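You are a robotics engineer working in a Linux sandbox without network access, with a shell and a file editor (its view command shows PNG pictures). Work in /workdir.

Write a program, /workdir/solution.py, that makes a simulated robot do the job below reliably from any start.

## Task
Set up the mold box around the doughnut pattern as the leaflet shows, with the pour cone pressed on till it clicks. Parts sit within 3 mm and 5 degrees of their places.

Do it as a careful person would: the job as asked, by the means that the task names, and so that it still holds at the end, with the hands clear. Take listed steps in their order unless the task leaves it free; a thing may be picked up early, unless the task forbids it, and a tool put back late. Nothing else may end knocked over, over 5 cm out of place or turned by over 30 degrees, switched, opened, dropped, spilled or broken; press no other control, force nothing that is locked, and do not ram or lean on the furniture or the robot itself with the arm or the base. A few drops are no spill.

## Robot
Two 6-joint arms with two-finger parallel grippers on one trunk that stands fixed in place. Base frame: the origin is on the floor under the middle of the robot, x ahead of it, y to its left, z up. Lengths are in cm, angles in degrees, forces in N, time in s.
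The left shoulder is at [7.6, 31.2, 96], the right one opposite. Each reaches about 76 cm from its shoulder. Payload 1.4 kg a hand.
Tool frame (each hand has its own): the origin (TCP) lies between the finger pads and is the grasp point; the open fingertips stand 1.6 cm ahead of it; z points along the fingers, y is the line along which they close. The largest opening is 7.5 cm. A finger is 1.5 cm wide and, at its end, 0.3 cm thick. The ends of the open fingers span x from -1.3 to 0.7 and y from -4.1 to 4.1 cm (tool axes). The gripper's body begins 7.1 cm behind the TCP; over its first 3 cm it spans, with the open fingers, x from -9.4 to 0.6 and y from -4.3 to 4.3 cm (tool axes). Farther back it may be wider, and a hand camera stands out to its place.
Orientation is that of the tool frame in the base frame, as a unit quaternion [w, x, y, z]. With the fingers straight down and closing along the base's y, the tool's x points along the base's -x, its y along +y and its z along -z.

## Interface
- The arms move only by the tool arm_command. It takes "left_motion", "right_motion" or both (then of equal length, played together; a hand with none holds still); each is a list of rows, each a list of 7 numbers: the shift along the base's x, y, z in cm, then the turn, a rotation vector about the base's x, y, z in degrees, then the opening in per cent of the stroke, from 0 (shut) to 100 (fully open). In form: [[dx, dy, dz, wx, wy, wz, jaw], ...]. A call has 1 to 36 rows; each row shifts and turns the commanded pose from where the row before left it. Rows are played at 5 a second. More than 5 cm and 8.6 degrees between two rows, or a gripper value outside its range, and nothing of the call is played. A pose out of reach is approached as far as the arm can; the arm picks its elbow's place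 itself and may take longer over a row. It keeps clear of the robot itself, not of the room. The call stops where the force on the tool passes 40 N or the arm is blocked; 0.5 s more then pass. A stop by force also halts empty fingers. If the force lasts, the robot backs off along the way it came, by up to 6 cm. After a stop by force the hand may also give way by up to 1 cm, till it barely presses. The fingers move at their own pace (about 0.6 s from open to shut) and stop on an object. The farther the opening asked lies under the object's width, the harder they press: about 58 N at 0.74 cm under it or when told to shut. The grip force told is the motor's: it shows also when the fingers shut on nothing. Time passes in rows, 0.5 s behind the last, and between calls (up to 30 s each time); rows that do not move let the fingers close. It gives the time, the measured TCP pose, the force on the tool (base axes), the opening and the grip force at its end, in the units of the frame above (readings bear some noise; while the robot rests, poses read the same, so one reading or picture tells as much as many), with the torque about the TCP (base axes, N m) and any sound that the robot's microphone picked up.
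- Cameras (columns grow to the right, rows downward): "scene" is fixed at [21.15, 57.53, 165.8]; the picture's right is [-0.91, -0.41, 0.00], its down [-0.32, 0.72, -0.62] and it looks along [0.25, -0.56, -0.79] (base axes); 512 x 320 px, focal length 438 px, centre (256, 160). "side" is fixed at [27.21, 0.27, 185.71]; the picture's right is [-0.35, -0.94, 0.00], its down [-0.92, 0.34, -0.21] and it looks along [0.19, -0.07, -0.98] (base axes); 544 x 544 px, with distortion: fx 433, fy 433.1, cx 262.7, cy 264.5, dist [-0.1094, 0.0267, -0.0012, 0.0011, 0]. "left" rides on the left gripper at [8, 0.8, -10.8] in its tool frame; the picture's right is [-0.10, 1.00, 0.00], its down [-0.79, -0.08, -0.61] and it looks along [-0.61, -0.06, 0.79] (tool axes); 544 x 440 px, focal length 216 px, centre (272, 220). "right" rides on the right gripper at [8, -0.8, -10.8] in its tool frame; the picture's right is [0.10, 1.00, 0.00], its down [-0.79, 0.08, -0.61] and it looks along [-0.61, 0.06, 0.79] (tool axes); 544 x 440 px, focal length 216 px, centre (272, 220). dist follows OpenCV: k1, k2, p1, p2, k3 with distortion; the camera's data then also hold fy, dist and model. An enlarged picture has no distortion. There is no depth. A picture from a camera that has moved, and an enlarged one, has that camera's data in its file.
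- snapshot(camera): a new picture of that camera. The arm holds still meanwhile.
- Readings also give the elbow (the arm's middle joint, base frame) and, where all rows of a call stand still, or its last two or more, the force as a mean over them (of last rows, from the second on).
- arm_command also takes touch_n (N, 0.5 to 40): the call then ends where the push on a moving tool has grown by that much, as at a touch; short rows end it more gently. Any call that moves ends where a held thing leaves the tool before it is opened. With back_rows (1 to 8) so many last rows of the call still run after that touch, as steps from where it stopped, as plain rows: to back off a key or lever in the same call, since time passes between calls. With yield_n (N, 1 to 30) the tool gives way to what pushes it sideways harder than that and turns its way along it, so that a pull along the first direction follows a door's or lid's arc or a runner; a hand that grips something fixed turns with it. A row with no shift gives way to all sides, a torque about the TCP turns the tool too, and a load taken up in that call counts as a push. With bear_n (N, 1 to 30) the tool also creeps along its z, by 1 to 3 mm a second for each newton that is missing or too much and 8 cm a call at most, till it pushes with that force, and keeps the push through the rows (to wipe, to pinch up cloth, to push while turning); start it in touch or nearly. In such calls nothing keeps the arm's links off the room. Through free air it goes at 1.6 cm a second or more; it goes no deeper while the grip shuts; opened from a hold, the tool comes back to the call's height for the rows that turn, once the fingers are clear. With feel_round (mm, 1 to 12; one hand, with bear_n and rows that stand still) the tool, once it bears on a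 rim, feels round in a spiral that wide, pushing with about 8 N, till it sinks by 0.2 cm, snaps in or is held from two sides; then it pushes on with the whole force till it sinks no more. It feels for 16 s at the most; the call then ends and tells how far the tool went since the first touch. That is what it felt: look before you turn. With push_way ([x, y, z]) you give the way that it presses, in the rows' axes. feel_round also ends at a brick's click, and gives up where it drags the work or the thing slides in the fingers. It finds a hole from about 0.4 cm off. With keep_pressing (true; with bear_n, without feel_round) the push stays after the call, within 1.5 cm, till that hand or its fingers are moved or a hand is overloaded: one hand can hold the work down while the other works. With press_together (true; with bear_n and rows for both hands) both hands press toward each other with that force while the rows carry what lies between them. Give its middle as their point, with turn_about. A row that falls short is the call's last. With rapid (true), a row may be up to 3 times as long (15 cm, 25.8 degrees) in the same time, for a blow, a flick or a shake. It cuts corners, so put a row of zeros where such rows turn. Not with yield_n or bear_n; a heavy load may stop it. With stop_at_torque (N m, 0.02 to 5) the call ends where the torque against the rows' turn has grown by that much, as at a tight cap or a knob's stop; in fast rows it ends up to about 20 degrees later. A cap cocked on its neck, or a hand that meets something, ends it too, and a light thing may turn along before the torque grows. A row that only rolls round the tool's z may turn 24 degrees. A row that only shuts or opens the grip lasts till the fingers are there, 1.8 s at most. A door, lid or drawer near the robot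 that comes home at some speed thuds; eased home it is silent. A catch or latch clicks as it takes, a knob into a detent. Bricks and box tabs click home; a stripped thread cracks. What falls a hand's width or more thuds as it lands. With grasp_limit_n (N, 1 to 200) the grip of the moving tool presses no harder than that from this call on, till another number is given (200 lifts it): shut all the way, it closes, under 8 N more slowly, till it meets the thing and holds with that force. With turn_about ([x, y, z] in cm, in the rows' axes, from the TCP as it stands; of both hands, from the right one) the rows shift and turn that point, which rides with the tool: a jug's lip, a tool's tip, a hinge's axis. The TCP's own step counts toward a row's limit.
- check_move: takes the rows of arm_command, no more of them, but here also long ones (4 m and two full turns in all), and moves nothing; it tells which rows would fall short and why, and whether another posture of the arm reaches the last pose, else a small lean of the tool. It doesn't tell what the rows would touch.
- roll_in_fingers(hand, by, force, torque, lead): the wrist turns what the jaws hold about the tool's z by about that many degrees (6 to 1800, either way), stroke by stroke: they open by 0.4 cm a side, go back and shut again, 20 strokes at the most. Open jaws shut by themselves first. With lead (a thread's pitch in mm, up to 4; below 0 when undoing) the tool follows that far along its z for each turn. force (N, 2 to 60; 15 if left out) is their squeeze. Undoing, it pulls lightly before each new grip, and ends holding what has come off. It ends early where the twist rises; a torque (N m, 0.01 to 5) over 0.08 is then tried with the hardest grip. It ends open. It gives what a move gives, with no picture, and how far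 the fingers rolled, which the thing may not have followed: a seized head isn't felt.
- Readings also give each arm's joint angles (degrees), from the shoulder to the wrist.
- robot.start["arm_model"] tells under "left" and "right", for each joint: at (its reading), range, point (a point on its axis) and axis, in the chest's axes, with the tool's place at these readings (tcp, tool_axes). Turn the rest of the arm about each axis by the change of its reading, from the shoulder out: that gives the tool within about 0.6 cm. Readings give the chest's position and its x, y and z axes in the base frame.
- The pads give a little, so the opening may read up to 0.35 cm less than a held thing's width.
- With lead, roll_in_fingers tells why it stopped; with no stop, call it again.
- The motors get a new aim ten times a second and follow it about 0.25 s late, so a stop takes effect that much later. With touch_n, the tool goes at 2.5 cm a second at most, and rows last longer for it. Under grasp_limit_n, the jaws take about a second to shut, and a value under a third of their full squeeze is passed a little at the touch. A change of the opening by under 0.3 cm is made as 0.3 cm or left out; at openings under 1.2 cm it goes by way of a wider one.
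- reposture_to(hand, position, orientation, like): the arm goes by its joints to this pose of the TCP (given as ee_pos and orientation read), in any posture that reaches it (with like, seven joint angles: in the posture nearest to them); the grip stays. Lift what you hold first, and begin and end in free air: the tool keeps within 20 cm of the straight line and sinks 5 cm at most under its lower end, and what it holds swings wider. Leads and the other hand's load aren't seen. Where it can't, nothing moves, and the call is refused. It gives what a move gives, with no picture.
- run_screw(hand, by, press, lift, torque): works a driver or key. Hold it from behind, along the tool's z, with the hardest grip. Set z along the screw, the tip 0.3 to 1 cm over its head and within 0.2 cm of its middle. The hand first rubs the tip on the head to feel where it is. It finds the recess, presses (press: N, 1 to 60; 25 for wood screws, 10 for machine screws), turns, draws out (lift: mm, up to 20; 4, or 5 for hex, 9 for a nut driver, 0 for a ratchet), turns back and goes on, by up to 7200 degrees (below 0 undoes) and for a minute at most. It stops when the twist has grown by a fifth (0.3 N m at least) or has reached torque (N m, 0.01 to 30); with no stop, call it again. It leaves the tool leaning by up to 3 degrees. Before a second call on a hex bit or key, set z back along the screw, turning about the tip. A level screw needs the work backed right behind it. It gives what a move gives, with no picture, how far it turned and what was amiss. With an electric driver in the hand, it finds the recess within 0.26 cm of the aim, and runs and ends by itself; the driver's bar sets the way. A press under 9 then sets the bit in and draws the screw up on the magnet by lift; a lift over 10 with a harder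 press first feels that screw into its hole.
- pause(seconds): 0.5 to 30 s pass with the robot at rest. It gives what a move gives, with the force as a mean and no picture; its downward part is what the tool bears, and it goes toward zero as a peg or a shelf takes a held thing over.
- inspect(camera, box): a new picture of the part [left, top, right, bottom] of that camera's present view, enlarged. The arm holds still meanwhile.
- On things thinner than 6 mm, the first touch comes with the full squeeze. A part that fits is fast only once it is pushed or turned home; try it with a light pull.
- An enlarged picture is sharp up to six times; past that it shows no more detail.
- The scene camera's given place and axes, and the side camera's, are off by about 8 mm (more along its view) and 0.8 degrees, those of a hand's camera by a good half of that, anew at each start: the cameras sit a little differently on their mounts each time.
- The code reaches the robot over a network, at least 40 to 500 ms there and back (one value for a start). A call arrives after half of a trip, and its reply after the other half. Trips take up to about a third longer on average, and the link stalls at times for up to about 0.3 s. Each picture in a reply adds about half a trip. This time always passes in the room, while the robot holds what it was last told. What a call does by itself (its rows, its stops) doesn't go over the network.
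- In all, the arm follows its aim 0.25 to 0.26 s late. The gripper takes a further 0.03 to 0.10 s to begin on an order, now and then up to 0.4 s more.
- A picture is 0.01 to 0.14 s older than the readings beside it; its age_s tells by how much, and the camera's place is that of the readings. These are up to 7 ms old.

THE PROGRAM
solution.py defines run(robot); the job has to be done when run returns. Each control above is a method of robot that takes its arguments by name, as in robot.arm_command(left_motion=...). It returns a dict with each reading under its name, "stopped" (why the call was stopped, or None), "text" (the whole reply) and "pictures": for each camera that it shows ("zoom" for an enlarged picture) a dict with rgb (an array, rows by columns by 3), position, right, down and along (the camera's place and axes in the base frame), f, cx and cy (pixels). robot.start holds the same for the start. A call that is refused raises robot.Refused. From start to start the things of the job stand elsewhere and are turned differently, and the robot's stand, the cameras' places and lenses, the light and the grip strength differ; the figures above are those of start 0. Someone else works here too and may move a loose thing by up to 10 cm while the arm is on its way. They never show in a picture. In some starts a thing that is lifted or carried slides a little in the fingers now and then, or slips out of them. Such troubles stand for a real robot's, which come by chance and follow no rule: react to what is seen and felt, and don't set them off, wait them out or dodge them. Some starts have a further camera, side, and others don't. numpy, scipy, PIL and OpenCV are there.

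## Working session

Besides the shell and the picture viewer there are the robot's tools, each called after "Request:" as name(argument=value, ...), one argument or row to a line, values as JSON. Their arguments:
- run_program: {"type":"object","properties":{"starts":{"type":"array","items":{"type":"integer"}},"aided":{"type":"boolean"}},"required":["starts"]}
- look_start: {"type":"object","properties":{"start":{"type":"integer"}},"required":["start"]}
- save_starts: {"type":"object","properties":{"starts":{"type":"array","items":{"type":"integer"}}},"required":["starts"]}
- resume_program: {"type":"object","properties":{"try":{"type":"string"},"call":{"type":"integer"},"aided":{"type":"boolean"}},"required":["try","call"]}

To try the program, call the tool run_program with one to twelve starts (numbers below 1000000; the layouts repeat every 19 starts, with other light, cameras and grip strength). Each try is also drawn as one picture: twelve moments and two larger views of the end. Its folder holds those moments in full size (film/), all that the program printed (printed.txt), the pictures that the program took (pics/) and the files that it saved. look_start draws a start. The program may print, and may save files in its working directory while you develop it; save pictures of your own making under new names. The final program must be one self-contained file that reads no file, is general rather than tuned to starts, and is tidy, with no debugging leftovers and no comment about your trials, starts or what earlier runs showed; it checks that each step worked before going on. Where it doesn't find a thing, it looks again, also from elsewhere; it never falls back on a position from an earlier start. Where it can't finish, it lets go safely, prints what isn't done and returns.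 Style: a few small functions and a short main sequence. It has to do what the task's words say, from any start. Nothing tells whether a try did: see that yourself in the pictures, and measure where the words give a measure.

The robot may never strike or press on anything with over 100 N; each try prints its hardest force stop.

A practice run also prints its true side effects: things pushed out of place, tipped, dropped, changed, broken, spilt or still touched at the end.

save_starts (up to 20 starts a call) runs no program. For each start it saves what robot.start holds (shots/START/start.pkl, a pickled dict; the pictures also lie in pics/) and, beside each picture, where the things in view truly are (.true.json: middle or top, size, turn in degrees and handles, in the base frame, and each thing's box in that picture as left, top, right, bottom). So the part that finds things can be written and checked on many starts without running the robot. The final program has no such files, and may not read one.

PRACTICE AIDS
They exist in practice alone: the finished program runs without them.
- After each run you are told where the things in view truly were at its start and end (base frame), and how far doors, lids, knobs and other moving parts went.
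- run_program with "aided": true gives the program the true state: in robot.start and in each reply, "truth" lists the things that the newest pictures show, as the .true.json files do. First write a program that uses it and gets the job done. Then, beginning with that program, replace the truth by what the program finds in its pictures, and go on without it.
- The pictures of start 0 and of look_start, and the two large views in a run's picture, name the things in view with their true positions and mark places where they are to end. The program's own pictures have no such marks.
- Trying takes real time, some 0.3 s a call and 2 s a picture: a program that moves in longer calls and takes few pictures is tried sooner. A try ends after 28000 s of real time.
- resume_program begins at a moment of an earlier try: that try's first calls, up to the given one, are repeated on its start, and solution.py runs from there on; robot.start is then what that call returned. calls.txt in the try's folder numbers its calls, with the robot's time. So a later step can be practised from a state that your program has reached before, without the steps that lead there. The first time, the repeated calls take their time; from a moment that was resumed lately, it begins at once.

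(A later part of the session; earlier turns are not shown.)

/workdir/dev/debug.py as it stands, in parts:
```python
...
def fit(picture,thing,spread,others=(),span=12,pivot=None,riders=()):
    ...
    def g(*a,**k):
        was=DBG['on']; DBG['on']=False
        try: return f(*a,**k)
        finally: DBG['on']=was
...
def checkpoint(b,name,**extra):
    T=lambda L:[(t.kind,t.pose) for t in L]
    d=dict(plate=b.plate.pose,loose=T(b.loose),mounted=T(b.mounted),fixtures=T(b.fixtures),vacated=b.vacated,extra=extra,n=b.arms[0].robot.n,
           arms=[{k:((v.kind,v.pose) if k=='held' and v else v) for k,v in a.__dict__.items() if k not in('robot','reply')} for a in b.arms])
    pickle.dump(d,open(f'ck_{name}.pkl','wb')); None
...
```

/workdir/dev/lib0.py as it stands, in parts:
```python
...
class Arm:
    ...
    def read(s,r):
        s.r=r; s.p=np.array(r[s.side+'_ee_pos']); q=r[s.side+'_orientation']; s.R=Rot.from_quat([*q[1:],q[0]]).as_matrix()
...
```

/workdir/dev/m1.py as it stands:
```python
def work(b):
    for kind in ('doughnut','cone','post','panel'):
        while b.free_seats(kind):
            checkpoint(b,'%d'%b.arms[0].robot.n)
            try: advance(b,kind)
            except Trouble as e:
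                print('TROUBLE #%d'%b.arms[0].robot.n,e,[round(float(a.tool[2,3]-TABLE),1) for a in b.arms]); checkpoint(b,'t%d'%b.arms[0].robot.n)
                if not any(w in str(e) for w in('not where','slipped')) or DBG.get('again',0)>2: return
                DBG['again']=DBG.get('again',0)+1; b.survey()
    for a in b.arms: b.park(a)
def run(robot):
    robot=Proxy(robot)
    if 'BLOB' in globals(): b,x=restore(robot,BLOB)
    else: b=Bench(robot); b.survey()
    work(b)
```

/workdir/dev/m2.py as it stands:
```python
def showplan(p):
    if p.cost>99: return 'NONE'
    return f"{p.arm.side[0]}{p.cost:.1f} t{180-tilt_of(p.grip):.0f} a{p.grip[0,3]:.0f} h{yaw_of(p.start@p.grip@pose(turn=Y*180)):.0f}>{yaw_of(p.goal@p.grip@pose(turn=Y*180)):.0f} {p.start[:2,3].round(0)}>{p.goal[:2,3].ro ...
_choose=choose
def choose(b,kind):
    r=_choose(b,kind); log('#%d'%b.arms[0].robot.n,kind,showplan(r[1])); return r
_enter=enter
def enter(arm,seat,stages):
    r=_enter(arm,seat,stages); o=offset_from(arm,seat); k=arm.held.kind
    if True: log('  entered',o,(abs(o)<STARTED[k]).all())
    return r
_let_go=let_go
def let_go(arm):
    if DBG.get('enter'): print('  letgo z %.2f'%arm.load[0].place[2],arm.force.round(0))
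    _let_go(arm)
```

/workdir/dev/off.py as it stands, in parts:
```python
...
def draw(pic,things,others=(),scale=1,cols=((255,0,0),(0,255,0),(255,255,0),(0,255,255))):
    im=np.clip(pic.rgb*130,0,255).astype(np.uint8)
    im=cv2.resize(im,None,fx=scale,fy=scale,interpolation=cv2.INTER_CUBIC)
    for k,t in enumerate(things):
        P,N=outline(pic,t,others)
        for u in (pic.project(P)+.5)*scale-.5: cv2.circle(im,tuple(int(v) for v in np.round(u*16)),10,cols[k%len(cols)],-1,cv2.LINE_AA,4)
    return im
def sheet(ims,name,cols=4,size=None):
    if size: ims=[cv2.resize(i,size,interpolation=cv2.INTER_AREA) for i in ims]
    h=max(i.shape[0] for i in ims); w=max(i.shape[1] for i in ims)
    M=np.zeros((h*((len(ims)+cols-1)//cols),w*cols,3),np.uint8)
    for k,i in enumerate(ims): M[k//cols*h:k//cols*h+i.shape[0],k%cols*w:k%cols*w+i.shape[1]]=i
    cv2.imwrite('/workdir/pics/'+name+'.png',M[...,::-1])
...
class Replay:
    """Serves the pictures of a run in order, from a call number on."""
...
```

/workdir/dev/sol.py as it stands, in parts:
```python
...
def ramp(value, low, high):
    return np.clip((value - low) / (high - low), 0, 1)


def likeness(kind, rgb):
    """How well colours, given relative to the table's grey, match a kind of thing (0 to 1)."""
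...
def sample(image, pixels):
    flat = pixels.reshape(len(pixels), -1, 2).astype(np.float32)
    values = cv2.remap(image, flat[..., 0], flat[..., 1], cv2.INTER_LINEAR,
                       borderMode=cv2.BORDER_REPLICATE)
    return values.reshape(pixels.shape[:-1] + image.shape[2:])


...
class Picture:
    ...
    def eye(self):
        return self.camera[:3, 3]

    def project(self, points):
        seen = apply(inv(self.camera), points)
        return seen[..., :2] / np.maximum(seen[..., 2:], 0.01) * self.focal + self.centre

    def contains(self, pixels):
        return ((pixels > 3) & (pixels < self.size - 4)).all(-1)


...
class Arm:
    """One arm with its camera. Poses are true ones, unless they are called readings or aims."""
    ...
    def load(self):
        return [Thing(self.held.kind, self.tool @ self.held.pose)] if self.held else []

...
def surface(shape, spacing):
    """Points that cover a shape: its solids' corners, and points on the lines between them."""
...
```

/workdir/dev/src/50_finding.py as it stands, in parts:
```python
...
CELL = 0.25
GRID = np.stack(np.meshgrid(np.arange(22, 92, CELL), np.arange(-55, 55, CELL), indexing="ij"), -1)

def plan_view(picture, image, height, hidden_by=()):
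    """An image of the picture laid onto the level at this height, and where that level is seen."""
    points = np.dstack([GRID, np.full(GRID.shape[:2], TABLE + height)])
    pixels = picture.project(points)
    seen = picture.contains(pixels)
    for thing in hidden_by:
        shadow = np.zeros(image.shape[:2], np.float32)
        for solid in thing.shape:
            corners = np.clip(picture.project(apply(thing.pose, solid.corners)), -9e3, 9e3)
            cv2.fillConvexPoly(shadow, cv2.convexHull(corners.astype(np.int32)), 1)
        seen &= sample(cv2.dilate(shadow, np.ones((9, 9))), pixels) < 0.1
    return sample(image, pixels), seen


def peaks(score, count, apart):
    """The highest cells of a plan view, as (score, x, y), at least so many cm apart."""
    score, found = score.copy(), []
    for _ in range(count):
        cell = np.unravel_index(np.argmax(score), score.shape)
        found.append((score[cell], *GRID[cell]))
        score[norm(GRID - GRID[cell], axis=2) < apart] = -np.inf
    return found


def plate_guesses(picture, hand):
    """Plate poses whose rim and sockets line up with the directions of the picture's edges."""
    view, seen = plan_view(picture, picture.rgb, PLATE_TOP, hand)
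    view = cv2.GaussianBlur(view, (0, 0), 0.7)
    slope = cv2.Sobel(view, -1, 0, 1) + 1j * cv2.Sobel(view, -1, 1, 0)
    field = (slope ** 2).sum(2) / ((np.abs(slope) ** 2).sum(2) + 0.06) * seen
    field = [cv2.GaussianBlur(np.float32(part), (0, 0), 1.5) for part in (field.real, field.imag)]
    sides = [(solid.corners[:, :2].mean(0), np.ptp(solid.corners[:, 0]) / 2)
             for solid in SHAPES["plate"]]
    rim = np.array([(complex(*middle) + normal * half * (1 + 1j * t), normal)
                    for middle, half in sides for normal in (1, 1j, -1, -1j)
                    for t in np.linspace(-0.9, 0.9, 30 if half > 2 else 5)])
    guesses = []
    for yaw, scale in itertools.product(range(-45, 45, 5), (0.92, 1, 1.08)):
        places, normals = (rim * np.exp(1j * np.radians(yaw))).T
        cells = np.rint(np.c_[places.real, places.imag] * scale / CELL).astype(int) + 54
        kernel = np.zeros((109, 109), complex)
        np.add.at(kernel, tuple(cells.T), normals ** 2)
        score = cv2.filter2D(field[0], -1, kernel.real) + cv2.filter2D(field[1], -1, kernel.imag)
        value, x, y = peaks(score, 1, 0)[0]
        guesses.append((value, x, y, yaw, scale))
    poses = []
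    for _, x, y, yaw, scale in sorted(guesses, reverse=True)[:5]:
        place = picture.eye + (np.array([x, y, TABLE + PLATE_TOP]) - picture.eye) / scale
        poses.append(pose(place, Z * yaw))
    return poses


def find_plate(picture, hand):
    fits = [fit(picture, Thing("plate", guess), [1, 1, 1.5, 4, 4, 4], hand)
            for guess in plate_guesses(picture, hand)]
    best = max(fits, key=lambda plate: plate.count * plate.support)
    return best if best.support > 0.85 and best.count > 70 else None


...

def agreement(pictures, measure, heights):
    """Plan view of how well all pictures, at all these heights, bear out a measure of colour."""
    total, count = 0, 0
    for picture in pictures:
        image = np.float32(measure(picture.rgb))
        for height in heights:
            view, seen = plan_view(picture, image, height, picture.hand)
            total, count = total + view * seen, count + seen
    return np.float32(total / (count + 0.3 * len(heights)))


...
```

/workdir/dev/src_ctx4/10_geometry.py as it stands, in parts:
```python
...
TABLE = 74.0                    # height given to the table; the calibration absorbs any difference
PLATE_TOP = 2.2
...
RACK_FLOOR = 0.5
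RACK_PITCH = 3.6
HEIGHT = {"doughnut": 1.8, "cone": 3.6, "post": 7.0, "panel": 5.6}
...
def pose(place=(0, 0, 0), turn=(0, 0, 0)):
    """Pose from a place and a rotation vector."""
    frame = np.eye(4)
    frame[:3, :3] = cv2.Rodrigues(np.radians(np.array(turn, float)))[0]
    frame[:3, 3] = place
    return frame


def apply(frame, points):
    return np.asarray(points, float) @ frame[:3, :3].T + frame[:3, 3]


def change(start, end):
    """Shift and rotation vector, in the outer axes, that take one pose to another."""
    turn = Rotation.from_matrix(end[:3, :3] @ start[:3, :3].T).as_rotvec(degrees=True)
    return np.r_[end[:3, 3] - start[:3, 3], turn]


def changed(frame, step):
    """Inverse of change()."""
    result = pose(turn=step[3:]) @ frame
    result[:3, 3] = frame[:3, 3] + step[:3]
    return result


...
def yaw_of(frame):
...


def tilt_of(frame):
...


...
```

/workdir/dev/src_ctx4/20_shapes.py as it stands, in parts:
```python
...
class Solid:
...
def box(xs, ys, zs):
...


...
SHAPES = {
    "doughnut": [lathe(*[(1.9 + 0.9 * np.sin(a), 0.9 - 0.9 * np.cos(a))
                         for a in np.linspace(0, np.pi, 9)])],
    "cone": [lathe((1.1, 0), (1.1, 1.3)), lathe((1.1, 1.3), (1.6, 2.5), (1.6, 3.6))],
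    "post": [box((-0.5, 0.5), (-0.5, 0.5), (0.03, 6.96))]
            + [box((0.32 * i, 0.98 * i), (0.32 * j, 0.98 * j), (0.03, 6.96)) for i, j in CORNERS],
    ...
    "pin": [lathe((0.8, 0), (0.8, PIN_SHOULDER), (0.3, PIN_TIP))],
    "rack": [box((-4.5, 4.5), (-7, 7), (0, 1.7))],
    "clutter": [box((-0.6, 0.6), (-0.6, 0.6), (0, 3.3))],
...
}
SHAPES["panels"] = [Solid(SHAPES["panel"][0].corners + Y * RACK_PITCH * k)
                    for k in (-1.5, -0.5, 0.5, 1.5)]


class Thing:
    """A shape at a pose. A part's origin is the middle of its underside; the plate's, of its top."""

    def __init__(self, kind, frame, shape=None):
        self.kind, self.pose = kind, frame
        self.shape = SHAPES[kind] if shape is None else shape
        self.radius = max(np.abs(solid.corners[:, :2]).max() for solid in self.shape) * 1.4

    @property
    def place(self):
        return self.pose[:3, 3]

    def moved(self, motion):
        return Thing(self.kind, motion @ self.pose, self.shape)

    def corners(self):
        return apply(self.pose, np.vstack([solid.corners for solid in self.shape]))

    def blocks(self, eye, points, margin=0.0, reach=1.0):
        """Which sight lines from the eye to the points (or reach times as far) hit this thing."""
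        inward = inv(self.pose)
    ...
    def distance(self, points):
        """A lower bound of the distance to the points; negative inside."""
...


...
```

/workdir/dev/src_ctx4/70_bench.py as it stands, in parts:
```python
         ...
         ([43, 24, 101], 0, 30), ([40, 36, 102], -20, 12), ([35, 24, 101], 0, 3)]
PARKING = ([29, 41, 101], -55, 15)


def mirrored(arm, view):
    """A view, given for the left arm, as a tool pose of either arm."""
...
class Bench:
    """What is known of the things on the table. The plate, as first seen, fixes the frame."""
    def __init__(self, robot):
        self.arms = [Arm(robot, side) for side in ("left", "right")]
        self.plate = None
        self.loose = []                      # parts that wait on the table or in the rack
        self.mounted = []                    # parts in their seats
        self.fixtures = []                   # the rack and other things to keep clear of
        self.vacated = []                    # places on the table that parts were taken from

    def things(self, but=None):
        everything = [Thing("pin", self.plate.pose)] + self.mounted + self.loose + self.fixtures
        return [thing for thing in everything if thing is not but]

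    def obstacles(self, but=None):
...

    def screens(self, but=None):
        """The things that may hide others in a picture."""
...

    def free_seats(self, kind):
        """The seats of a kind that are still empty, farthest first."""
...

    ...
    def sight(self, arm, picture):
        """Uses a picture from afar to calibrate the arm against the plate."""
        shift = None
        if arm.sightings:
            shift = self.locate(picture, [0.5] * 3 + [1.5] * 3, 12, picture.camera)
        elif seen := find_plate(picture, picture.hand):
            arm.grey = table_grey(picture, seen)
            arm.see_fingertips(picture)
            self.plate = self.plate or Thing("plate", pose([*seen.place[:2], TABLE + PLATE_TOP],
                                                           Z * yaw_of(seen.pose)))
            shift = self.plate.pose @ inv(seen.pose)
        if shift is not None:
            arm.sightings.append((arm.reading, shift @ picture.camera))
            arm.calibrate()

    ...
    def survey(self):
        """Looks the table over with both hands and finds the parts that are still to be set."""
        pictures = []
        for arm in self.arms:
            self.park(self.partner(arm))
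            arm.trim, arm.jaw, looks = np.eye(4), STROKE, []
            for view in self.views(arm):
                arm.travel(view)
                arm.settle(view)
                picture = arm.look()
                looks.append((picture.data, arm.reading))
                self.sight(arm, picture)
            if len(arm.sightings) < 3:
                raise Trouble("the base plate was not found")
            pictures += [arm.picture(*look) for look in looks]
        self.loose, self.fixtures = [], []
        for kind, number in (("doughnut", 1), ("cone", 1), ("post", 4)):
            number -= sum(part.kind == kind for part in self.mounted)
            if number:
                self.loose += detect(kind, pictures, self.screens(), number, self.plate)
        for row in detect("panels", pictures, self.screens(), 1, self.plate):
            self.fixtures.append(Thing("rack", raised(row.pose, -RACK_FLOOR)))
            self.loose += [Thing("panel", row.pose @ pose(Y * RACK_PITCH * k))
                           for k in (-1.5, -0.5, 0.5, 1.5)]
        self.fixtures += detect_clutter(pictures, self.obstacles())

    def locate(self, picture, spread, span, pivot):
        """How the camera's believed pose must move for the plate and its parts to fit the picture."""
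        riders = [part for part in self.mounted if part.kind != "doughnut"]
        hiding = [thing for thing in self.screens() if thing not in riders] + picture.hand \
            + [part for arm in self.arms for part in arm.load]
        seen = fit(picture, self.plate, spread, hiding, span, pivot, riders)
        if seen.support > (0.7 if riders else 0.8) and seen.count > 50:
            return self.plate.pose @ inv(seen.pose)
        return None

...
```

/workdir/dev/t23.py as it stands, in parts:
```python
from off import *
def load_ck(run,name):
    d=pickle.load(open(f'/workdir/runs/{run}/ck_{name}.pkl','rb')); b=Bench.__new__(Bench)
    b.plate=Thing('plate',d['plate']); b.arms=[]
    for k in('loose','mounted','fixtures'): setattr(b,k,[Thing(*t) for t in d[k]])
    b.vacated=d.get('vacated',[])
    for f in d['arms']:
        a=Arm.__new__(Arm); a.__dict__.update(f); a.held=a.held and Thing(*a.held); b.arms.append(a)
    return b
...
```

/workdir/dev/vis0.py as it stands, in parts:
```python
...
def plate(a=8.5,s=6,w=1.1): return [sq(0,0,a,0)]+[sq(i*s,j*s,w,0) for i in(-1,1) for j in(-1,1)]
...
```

```bash
cd /workdir/dev; python3 - <<'E'
s=open('src/50_finding.py').read()
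a=s.index('def plan_view('); b=s.index('def peaks(')
s=s[:a]+'''def covered(picture, things):
    """A mask of the picture's margin and of the pixels that these things or the hand take up."""
    mask = np.pad(np.zeros(picture.size[::-1] - 2, np.float32), 1, constant_values=1)
    for thing in [*things, *picture.hand]:
        for solid in thing.shape:
            corners = np.clip(picture.project(apply(thing.pose, solid.corners)), -9e3, 9e3)
            cv2.fillConvexPoly(mask, cv2.convexHull(corners.astype(np.int32)), 1)
    return cv2.dilate(mask, np.ones((7, 7)))


def plan_view(picture, image, height):
    """An image of the picture laid onto the level at this height over the table."""
    return sample(image, picture.project(np.dstack([GRID, np.full(GRID.shape[:2], TABLE + height)])))


'''+s[b:]
s=s.replace('''def plate_guesses(picture, hand):''','''def plate_guesses(picture):''').replace('''    view, seen = plan_view(picture, picture.rgb, PLATE_TOP, hand)
    view = cv2.GaussianBlur(view, (0, 0), 0.7)
''','''    view = cv2.GaussianBlur(plan_view(picture, picture.rgb, PLATE_TOP), (0, 0), 0.7)
    seen = plan_view(picture, covered(picture, []), PLATE_TOP) < 0.1
''').replace('''def find_plate(picture, hand):
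    fits = [fit(picture, Thing("plate", guess), [1, 1, 1.5, 4, 4, 4], hand)
            for guess in plate_guesses(picture, hand)]''','''def find_plate(picture):
    fits = [fit(picture, Thing("plate", guess), [1, 1, 1.5, 4, 4, 4], picture.hand)
            for guess in plate_guesses(picture)]''')
a=s.index('def agreement(')
s=s[:a]+'''def agreement(pictures, measure, heights, known=()):
    """Plan view of how well all pictures, at all these heights, bear out a measure of colour."""
    total = 0
    for picture in pictures:
        seen = 1 - covered(picture, known)
        image = np.float32(np.dstack([measure(picture.rgb) * seen, seen]))
        total = total + sum(plan_view(picture, image, height) for height in heights)
    return total[..., 0] / (total[..., 1] + 0.3 * len(heights))


def blobs(pictures, colour, heights, size, known, count):
    """The places in plan where patches of a colour, of about this radius, stand out most."""
    score = agreement(pictures, lambda rgb: likeness(colour, rgb), heights, known)
    score = (cv2.GaussianBlur(score, (0, 0), size / CELL)
             - cv2.GaussianBlur(score, (0, 0), (2 * size + 1.5) / CELL))
    return [(x, y) for value, x, y in peaks(score, count, 2.5 * size + 1) if value > 0.04]


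def showing(pictures, thing, others):
    """The pictures that show most of a thing, the best first."""
    points = apply(thing.pose, surface(thing.shape, thing.radius / 4))

    def share(picture):
        seen = picture.contains(picture.project(points))
        for other in others + picture.hand:
            seen &= ~other.blocks(picture.eye, points)
        return seen.mean()

    rated = [(share(picture), norm(picture.eye - thing.place), picture) for picture in pictures]
    return [picture for seen, _, picture in sorted(rated, key=lambda r: r[1] / (r[0] + 0.01) ** 4)
            if seen > 0.4]


def slid(thing, seen):
    """The thing, shifted along the table and turned about the vertical to where it was seen."""
    step = change(pose(thing.middle), seen.pose @ inv(thing.pose) @ pose(thing.middle))
    return thing.moved(changed(pose(thing.middle), step * [1, 1, 0, 0, 0, 1]) @ pose(-thing.middle))


def confirm(guess, pictures, known, doubt=0.7, yaws=(0,)):
    """How well several pictures bear a guess out (0 to 1), and the thing as they show it."""
    fits = []
    for picture in showing(pictures, guess, known)[:4]:
        span = np.clip(2.5 * doubt * picture.focal / norm(guess.place - picture.eye), 5, 48)
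        tries = [fit(picture, Thing(guess.kind, guess.pose @ pose(turn=Z * yaw), guess.shape),
                     [doubt, doubt, 0.2, 0.5, 0.5, 8], known + picture.hand, span, pose(guess.middle))
                 for yaw in yaws]
        fits.append(max(tries, key=lambda found: found.support))
    if len(fits) < 2:
        return 0, guess
    middle = np.median([found.middle for found in fits], 0)
    merits = [found.support * ramp(norm(found.middle - middle), 1.5, 0.5) for found in fits]
    return np.mean(merits), slid(guess, fits[np.argmax(merits)])


def hunt(kind, x, y, pictures, known):
    """A part near a place that may lie any way: the pose that covers its colour in all pictures."""
    pictures = showing(pictures, Thing(kind, pose([x, y, TABLE])), [])[:10]
    images = [cv2.GaussianBlur(np.float32(np.where(covered(picture, known), 0.4,
                                                   likeness(kind, picture.rgb))), (0, 0), 1.2)
              for picture in pictures]
    points = surface(SHAPES[kind], HEIGHT[kind] / 5) - Z * HEIGHT[kind] / 2
    random, count = np.random.default_rng(0), 1200
    places, turns = np.array([[x, y, TABLE + 2]]), np.eye(3)[None]
    for width in 1.6 * 0.72 ** np.arange(12):
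        pick = np.arange(count) % len(places)
        steps = width * random.normal(size=(count, 6)) * random.uniform(size=(count, 1))
        places = places[pick] + 1.5 * steps[:, :3]
        turns = Rotation.from_rotvec(steps[:, 3:]).as_matrix() @ turns[pick]
        clouds = points @ turns.transpose(0, 2, 1)
        places[:, 2] = np.maximum(places[:, 2], TABLE - clouds[..., 2].min(1))
        score = sum((sample(image, picture.project(places[:, None] + clouds)).mean(1)
                     for picture, image in zip(pictures, images)), np.zeros(count))
        best = np.argsort(-score)[:30]
        places, turns = places[best], turns[best]
    turn = Rotation.from_matrix(turns[0]).as_rotvec(degrees=True)
    return Thing(kind, pose(places[0], turn) @ pose(-Z * HEIGHT[kind] / 2))


def rested(part, level):
    """The part with its stablest face flat on a level over the table, if it nearly lies so."""
    faces = Solid(part.corners() - part.middle).planes
    faces = faces[faces[:, 2] < -0.95]
    if len(faces):
        *normal, depth = faces[np.argmax(faces[:, 3])]
        height = TABLE + level - depth
        if abs(part.middle[2] - height) < 0.55:
            turn = Rotation.align_vectors([-Z], [normal])[0].as_rotvec(degrees=True)
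            return part.moved(pose([*part.middle[:2], height], turn) @ pose(-part.middle))
    return part


def detect_clutter(pictures, known):
    """Low coloured things other than the known ones, as columns."""
    score = agreement(pictures, lambda rgb: ramp(np.ptp(rgb, axis=-1) / rgb.max(-1).clip(0.5),
                                                 0.15, 0.3), (1, 2.8))
    places = GRID[::5, ::5][score[::5, ::5] > 0.85]
    for thing in known:
        places = places[thing.distance(np.c_[places, np.full(len(places), TABLE + 1)]) > 1.2]
    return [Thing("clutter", pose([x, y, TABLE])) for x, y in places
            if any(norm(thing.place[:2] - (x, y)) < 16 for thing in known)]


'''
open('src/50_finding.py','w').write(s)

def sub(f,a,b):
    s=open(f).read(); assert a in s,(f,a); open(f,'w').write(s.replace(a,b))
sub('src/20_shapes.py','''    def moved(self, motion):''','''    @property
    def middle(self):
        return apply(self.pose, Z * HEIGHT.get(self.kind, 0) / 2)

    def moved(self, motion):''')
sub('src/20_shapes.py','''SHAPES["panels"] = [Solid(SHAPES["panel"][0].corners + Y * RACK_PITCH * k)
                    for k in (-1.5, -0.5, 0.5, 1.5)]
''','')
sub('src/20_shapes.py','''"rack": [box((-4.5, 4.5), (-7, 7), (0, 1.7))],''','''"rack": [box((-4.5, 4.5), (-7, 7), (0, RACK_TOP))],''')
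sub('src/10_geometry.py','''RACK_PITCH''','''RACK_TOP = 1.7
RACK_PITCH''')
sub('src/70_bench.py','find_plate(picture, picture.hand)','find_plate(picture)')
sub('src/70_bench.py','''        self.loose = []                      # parts that wait on the table or in the rack
        self.mounted = []                    # parts in their seats
        self.fixtures = []                   # the rack and other things to keep clear of
''','''        self.rack = Thing("rack", pose(Z * TABLE))
        self.loose = [Thing("panel", pose([0, RACK_PITCH * k, TABLE + RACK_FLOOR]))
                      for k in (-1.5, -0.5, 0.5, 1.5)]       # parts that wait to be set
        self.mounted = []                    # parts in their seats
        self.clutter = []                    # other things to keep clear of
''')
sub('src/70_bench.py','''[Thing("pin", self.plate.pose)] + self.mounted + self.loose + self.fixtures''','''[Thing("pin", self.plate.pose), self.rack, *self.mounted, *self.loose, *self.clutter]''')
s=open('src/70_bench.py').read()
a=s.index('        self.loose, self.fixtures = [], []'); b=s.index('    def locate(')
s=s[:a]+'''        racked = [part for part in self.loose if part.kind == "panel" and tilt_of(part.pose) < 1]
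        self.loose, self.clutter = [], []
        if racked:
            self.find_rack(pictures, racked)
        for kind in HEIGHT:
            self.find_parts(pictures, kind)
        self.clutter = detect_clutter(pictures, self.obstacles())

    def find_rack(self, pictures, panels):
        """Finds the rack by the row of panels that it should still hold."""
        row = pose(np.mean([panel.place for panel in panels], 0), Z * yaw_of(self.rack.pose))
        shape = [Solid(apply(inv(row), panel.corners())) for panel in panels]
        known = [thing for thing in self.screens() if thing is not self.rack]
        rated = [confirm(Thing("panels", pose([x, y, row[2, 3]], Z * yaw_of(row)), shape),
                         pictures, known, 1.25, range(-80, 90, 20))
                 for x, y in blobs(pictures, "panel", (3, 5.5), 3, known, 5)]
        merit, found = max(rated, key=lambda pair: pair[0], default=(0, None))
        if merit > 0.45:
            self.rack = self.rack.moved(found.pose @ inv(row))
            self.loose += [panel.moved(found.pose @ inv(row)) for panel in panels]

    def find_parts(self, pictures, kind):
        """Finds the parts of a kind that are not accounted for, standing or fallen."""
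        missing = len(self.free_seats(kind)) - sum(part.kind == kind for part in self.loose)
        if missing <= 0:
            return
        colour, heights, size = LOOKS[kind]
        known, rated = self.screens(), []
        if kind != "panel":
            rated += [confirm(Thing(kind, pose([x, y, TABLE])), pictures, known, 0.5 + size / 4,
                              (0, 30, 60) if kind == "post" else (0,))
                      for x, y in blobs(pictures, colour, heights, size, known, 3 * missing + 2)]
        if sum(merit > 0.75 for merit, _ in rated) < missing or kind == "cone":
            for height in (1, 3.2):
                guesses = [hunt(kind, x, y, pictures, known) for x, y
                           in blobs(pictures, colour, (height,), size + 0.4, known, missing + 3)]
                rated += [confirm(rested(guess, self.level(guess)), pictures, known)
                          for guess in guesses]
        for merit, part in sorted(rated, key=lambda pair: -pair[0]):
            taken = [other for other in self.loose + self.mounted if other.kind == kind]
            if merit > 0.55 and missing and all(other.distance(part.middle) > 0.6 for other in taken):
                self.loose.append(part)
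                missing -= 1

    def level(self, part):
        """The height over the table of what a part most likely rests on."""
        below = [*part.middle[:2], TABLE + 0.5]
        if self.rack.distance(below) < 0:
            return RACK_FLOOR if part.kind == "panel" and abs(part.pose[2, 2]) > 0.9 else RACK_TOP
        return PLATE_TOP * (Thing("slab", self.plate.pose).distance(below) < 0)

'''+s[b:]
s=s.replace('''PARKING = ([29, 41, 101], -55, 15)
''','''PARKING = ([29, 41, 101], -55, 15)
LOOKS = {"doughnut": ("icing", (1.4,), 1.5), "cone": ("cone", (2, 3.4), 0.7),    # colour, heights at
         "post": ("post", (0.5, 3.5, 6.5), 0.4), "panel": ("panel", (), 1.5)}    # which it shows, radius
''')
open('src/70_bench.py','w').write(s)
sub('debug.py',"fixtures=T(b.fixtures)","fixtures=T([b.rack]+b.clutter)")
sub('debug.py',"    for k in('loose','mounted','fixtures'): setattr(b,k,[Thing(*t) for t in d[k]])\n","    for k in('loose','mounted','fixtures'): setattr(b,k,[Thing(*t) for t in d[k]])\n    b.rack,*b.clutter=b.fixtures\n")
sub('t23.py',"    b.vacated=","    b.rack,*b.clutter=b.fixtures\n    b.vacated=")
E
./build.sh debug.py m2.py m1.py
cat > t25.py <<'E'
from t23 import *
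import sys
def resurvey(run,ck,show=True):
    b=load_ck(run,ck); n=pickle.load(open(f'/workdir/runs/{run}/ck_{ck}.pkl','rb'))['n']
    calls=[l.split() for l in open(f'/workdir/runs/{run}/calls.txt')]
    skip=sum(c[-1] in('snapshot','inspect') for c in calls[:n])
    R=Replay(run); R.files=R.files[skip:]
    sol.Arm.travel=sol.Arm.settle=lambda *a,**k:None
    for a in b.arms: a.robot=R; a.gap=7.5; a.held=None
    keep={}
    _fp=sol.Bench.find_parts
    def fp(s,pics,kind): keep['p']=pics; _fp(s,pics,kind)
    sol.Bench.find_parts=fp
    t0=time.time(); b.survey(); sol.Bench.find_parts=_fp
    odd=[t for t in b.loose if tilt_of(t.pose)>1]
    print(run,'%.0fs'%(time.time()-t0),len(b.loose),len(b.mounted),[(t.kind,(t.middle-b.plate.place).round(1),round(tilt_of(t.pose)),t.pose[:3,2].round(2)) for t in odd])
    ims=[]
    for t in odd:
        for p in showing(keep['p'],t,b.screens(t))[:4]:
            im=draw(p,[t],p.hand,3); u=(p.project(t.middle)*3).astype(int); u=np.clip(u,180,np.array(im.shape[1::-1])-180); ims.append(im[u[1]-180:u[1]+180,u[0]-180:u[0]+180])
    return b,ims
if __name__=='__main__':
    _c=sol.confirm
    def confirm(g,*a):
        r=_c(g,*a)
        if os.environ.get('V'): print('   ',g.kind,g.middle.round(1),round(tilt_of(g.pose)),'%.2f'%r[0])
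        return r
    sol.confirm=confirm; ims=[]
    for a in sys.argv[1:]: ims+=resurvey(*a.split(':'))[1]
    if ims: sheet(ims,'a',4)
E
export OMP_NUM_THREADS=1; V=1 python3 t25.py 035_start41:t174 035_start54:t172 035_start50:t180
```

```text
    panels [53.  21.2 74.5] 0 0.77
    panels [52.2 12.8 74.5] 0 0.31
    panels [ 71.2 -16.5  74.5] 0 0.14
    panels [57.  28.8 74.5] 0 0.11
    panels [73.8 -6.8 74.5] 0 0.05
    post [ 42.2 -14.8  77.5] 0 0.84
    post [ 48.  -25.2  77.5] 0 0.94
    post [ 40.8 -30.2  77.5] 0 0.35
    post [ 49.  -27.   77.5] 0 0.44
    post [ 42.5 -31.5  77.5] 0 0.20
    post [ 47.  -23.5  77.5] 0 0.43
    post [22.  -9.5 77.5] 0 0.21
    post [ 42.2 -16.8  77.5] 0 0.56
    post [48.5 26.  77.5] 0 0.18
    post [ 41.8 -12.8  77.5] 0 0.36
    post [ 44.5 -32.2  77.5] 0 0.21
    post [ 42.3 -14.9  77.5] 0 0.83
    post [ 43.3 -31.6  75. ] 90 0.84
    post [ 48.1 -25.2  77.5] 0 0.91
    post [ 43.2 -31.5  75. ] 90 0.84
    post [29.9 42.1 75.8] 76 0.07
    post [ 32.7 -38.7  76.5] 110 0.28
    post [ 42.3 -14.9  77.5] 0 0.83
    post [ 48.1 -25.2  77.5] 0 0.92
    post [ 39.7 -54.9  77.8] 43 0.00
    post [ 40.6 -56.   76.8] 63 0.27
    post [ 48.  -25.1  77.5] 0 0.92
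    post [ 43.2 -31.6  75. ] 90 0.84
035_start41 22s 7 3 [('post', array([ -4. , -30.2,  -1.2]), 90, array([ 0.79, -0.62, -0.  ]))]
    panels [53.2 25.  74.5] 0 0.75
    panels [53.  16.5 74.5] 0 0.35
    panels [ 67.8 -12.5  74.5] 0 0.03
    panels [57.2 32.5 74.5] 0 0.10
    panels [60.5 20.5 74.5] 0 0.20
    post [ 39.  -11.2  77.5] 0 0.85
    post [ 39.2 -13.2  77.5] 0 0.59
    post [52.8 30.  77.5] 0 0.01
    post [50.2 29.5 77.5] 0 0.02
    post [38.8 -9.2 77.5] 0 0.36
    post [ 50.5 -18.   77.5] 0 0.25
    post [ 52.5 -17.2  77.5] 0 0.14
    post [54.8 30.2 77.5] 0 0.03
    post [ 53.1 -16.9  75. ] 90 0.97
    post [ 53.1 -16.9  75. ] 90 0.97
    post [ 39.1 -11.4  77.5] 0 0.87
    post [ 47.  -53.1  75.5] 94 0.52
    post [75.9 39.9 76. ] 76 0.16
    post [ 39.1 -11.4  77.5] 0 0.87
    post [ 53.  -16.9  75. ] 90 0.97
    post [ 39.1 -11.4  77.5] 0 0.87
    post [ 39.1 -11.4  77.5] 180 0.87
    post [23.9 42.  76. ] 108 0.00
035_start54 19s 6 4 [('post', array([  6.8, -19.9,  -1.2]), 90, array([-0.91, -0.42,  0.  ])), ('post', array([ -7. , -14.3,   1.3]), 180, array([ 0., -0., -1.]))]
    panels [55.8 21.2 74.5] 0 0.71
    panels [52.2 13.5 74.5] 0 0.27
    panels [78.2  2.8 74.5] 0 0.10
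    panels [61.2 27.8 74.5] 0 0.29
    panels [78.2 23.8 74.5] 0 0.05
    cone [31.  -9.5 75.8] 0 0.41
    cone [ 36.5 -46.5  75.8] 0 0.44
    cone [ 44.5 -47.   75.8] 0 0.35
    cone [ 44.2 -39.2  75.8] 0 0.45
    cone [ 36.8 -39.2  75.8] 0 0.45
    cone [30.9 -9.4 75.4] 79 0.99
    cone [ 45.2 -39.6  75.4] 79 0.66
    cone [ 53.4 -44.5  75.4] 79 0.61
    cone [ 45.3 -47.5  75.4] 79 0.44
    cone [30.9 -9.4 75.4] 79 0.99
    cone [ 36.6 -46.7  76.1] 141 0.68
    cone [ 45.2 -39.6  75.4] 79 0.72
    cone [ 45.3 -47.5  75.4] 79 0.51
    post [ 33.8 -17.2  77.5] 0 0.95
    post [ 41.5 -17.5  77.5] 0 0.96
    post [ 54.2 -23.   77.5] 0 0.88
    post [ 47.8 -16.5  77.5] 0 0.89
    post [ 33.5 -19.2  77.5] 0 0.63
    post [ 33.8 -15.2  77.5] 0 0.52
    post [ 41.8 -19.5  77.5] 0 0.67
    post [ 33.5 -21.2  77.5] 0 0.34
    post [ 55.8 -24.5  77.5] 0 0.48
    post [ 33.5 -13.2  77.5] 0 0.22
    post [ 41.2 -15.5  77.5] 0 0.47
    post [ 52.8 -21.5  77.5] 0 0.43
    post [22.  -8.2 77.5] 0 0.29
    post [ 42.8 -21.5  77.5] 0 0.10
035_start50 20s 9 1 [('cone', array([-17.3, -11. ,  -0.8]), 79, array([ 0.21, -0.96,  0.2 ]))]
```

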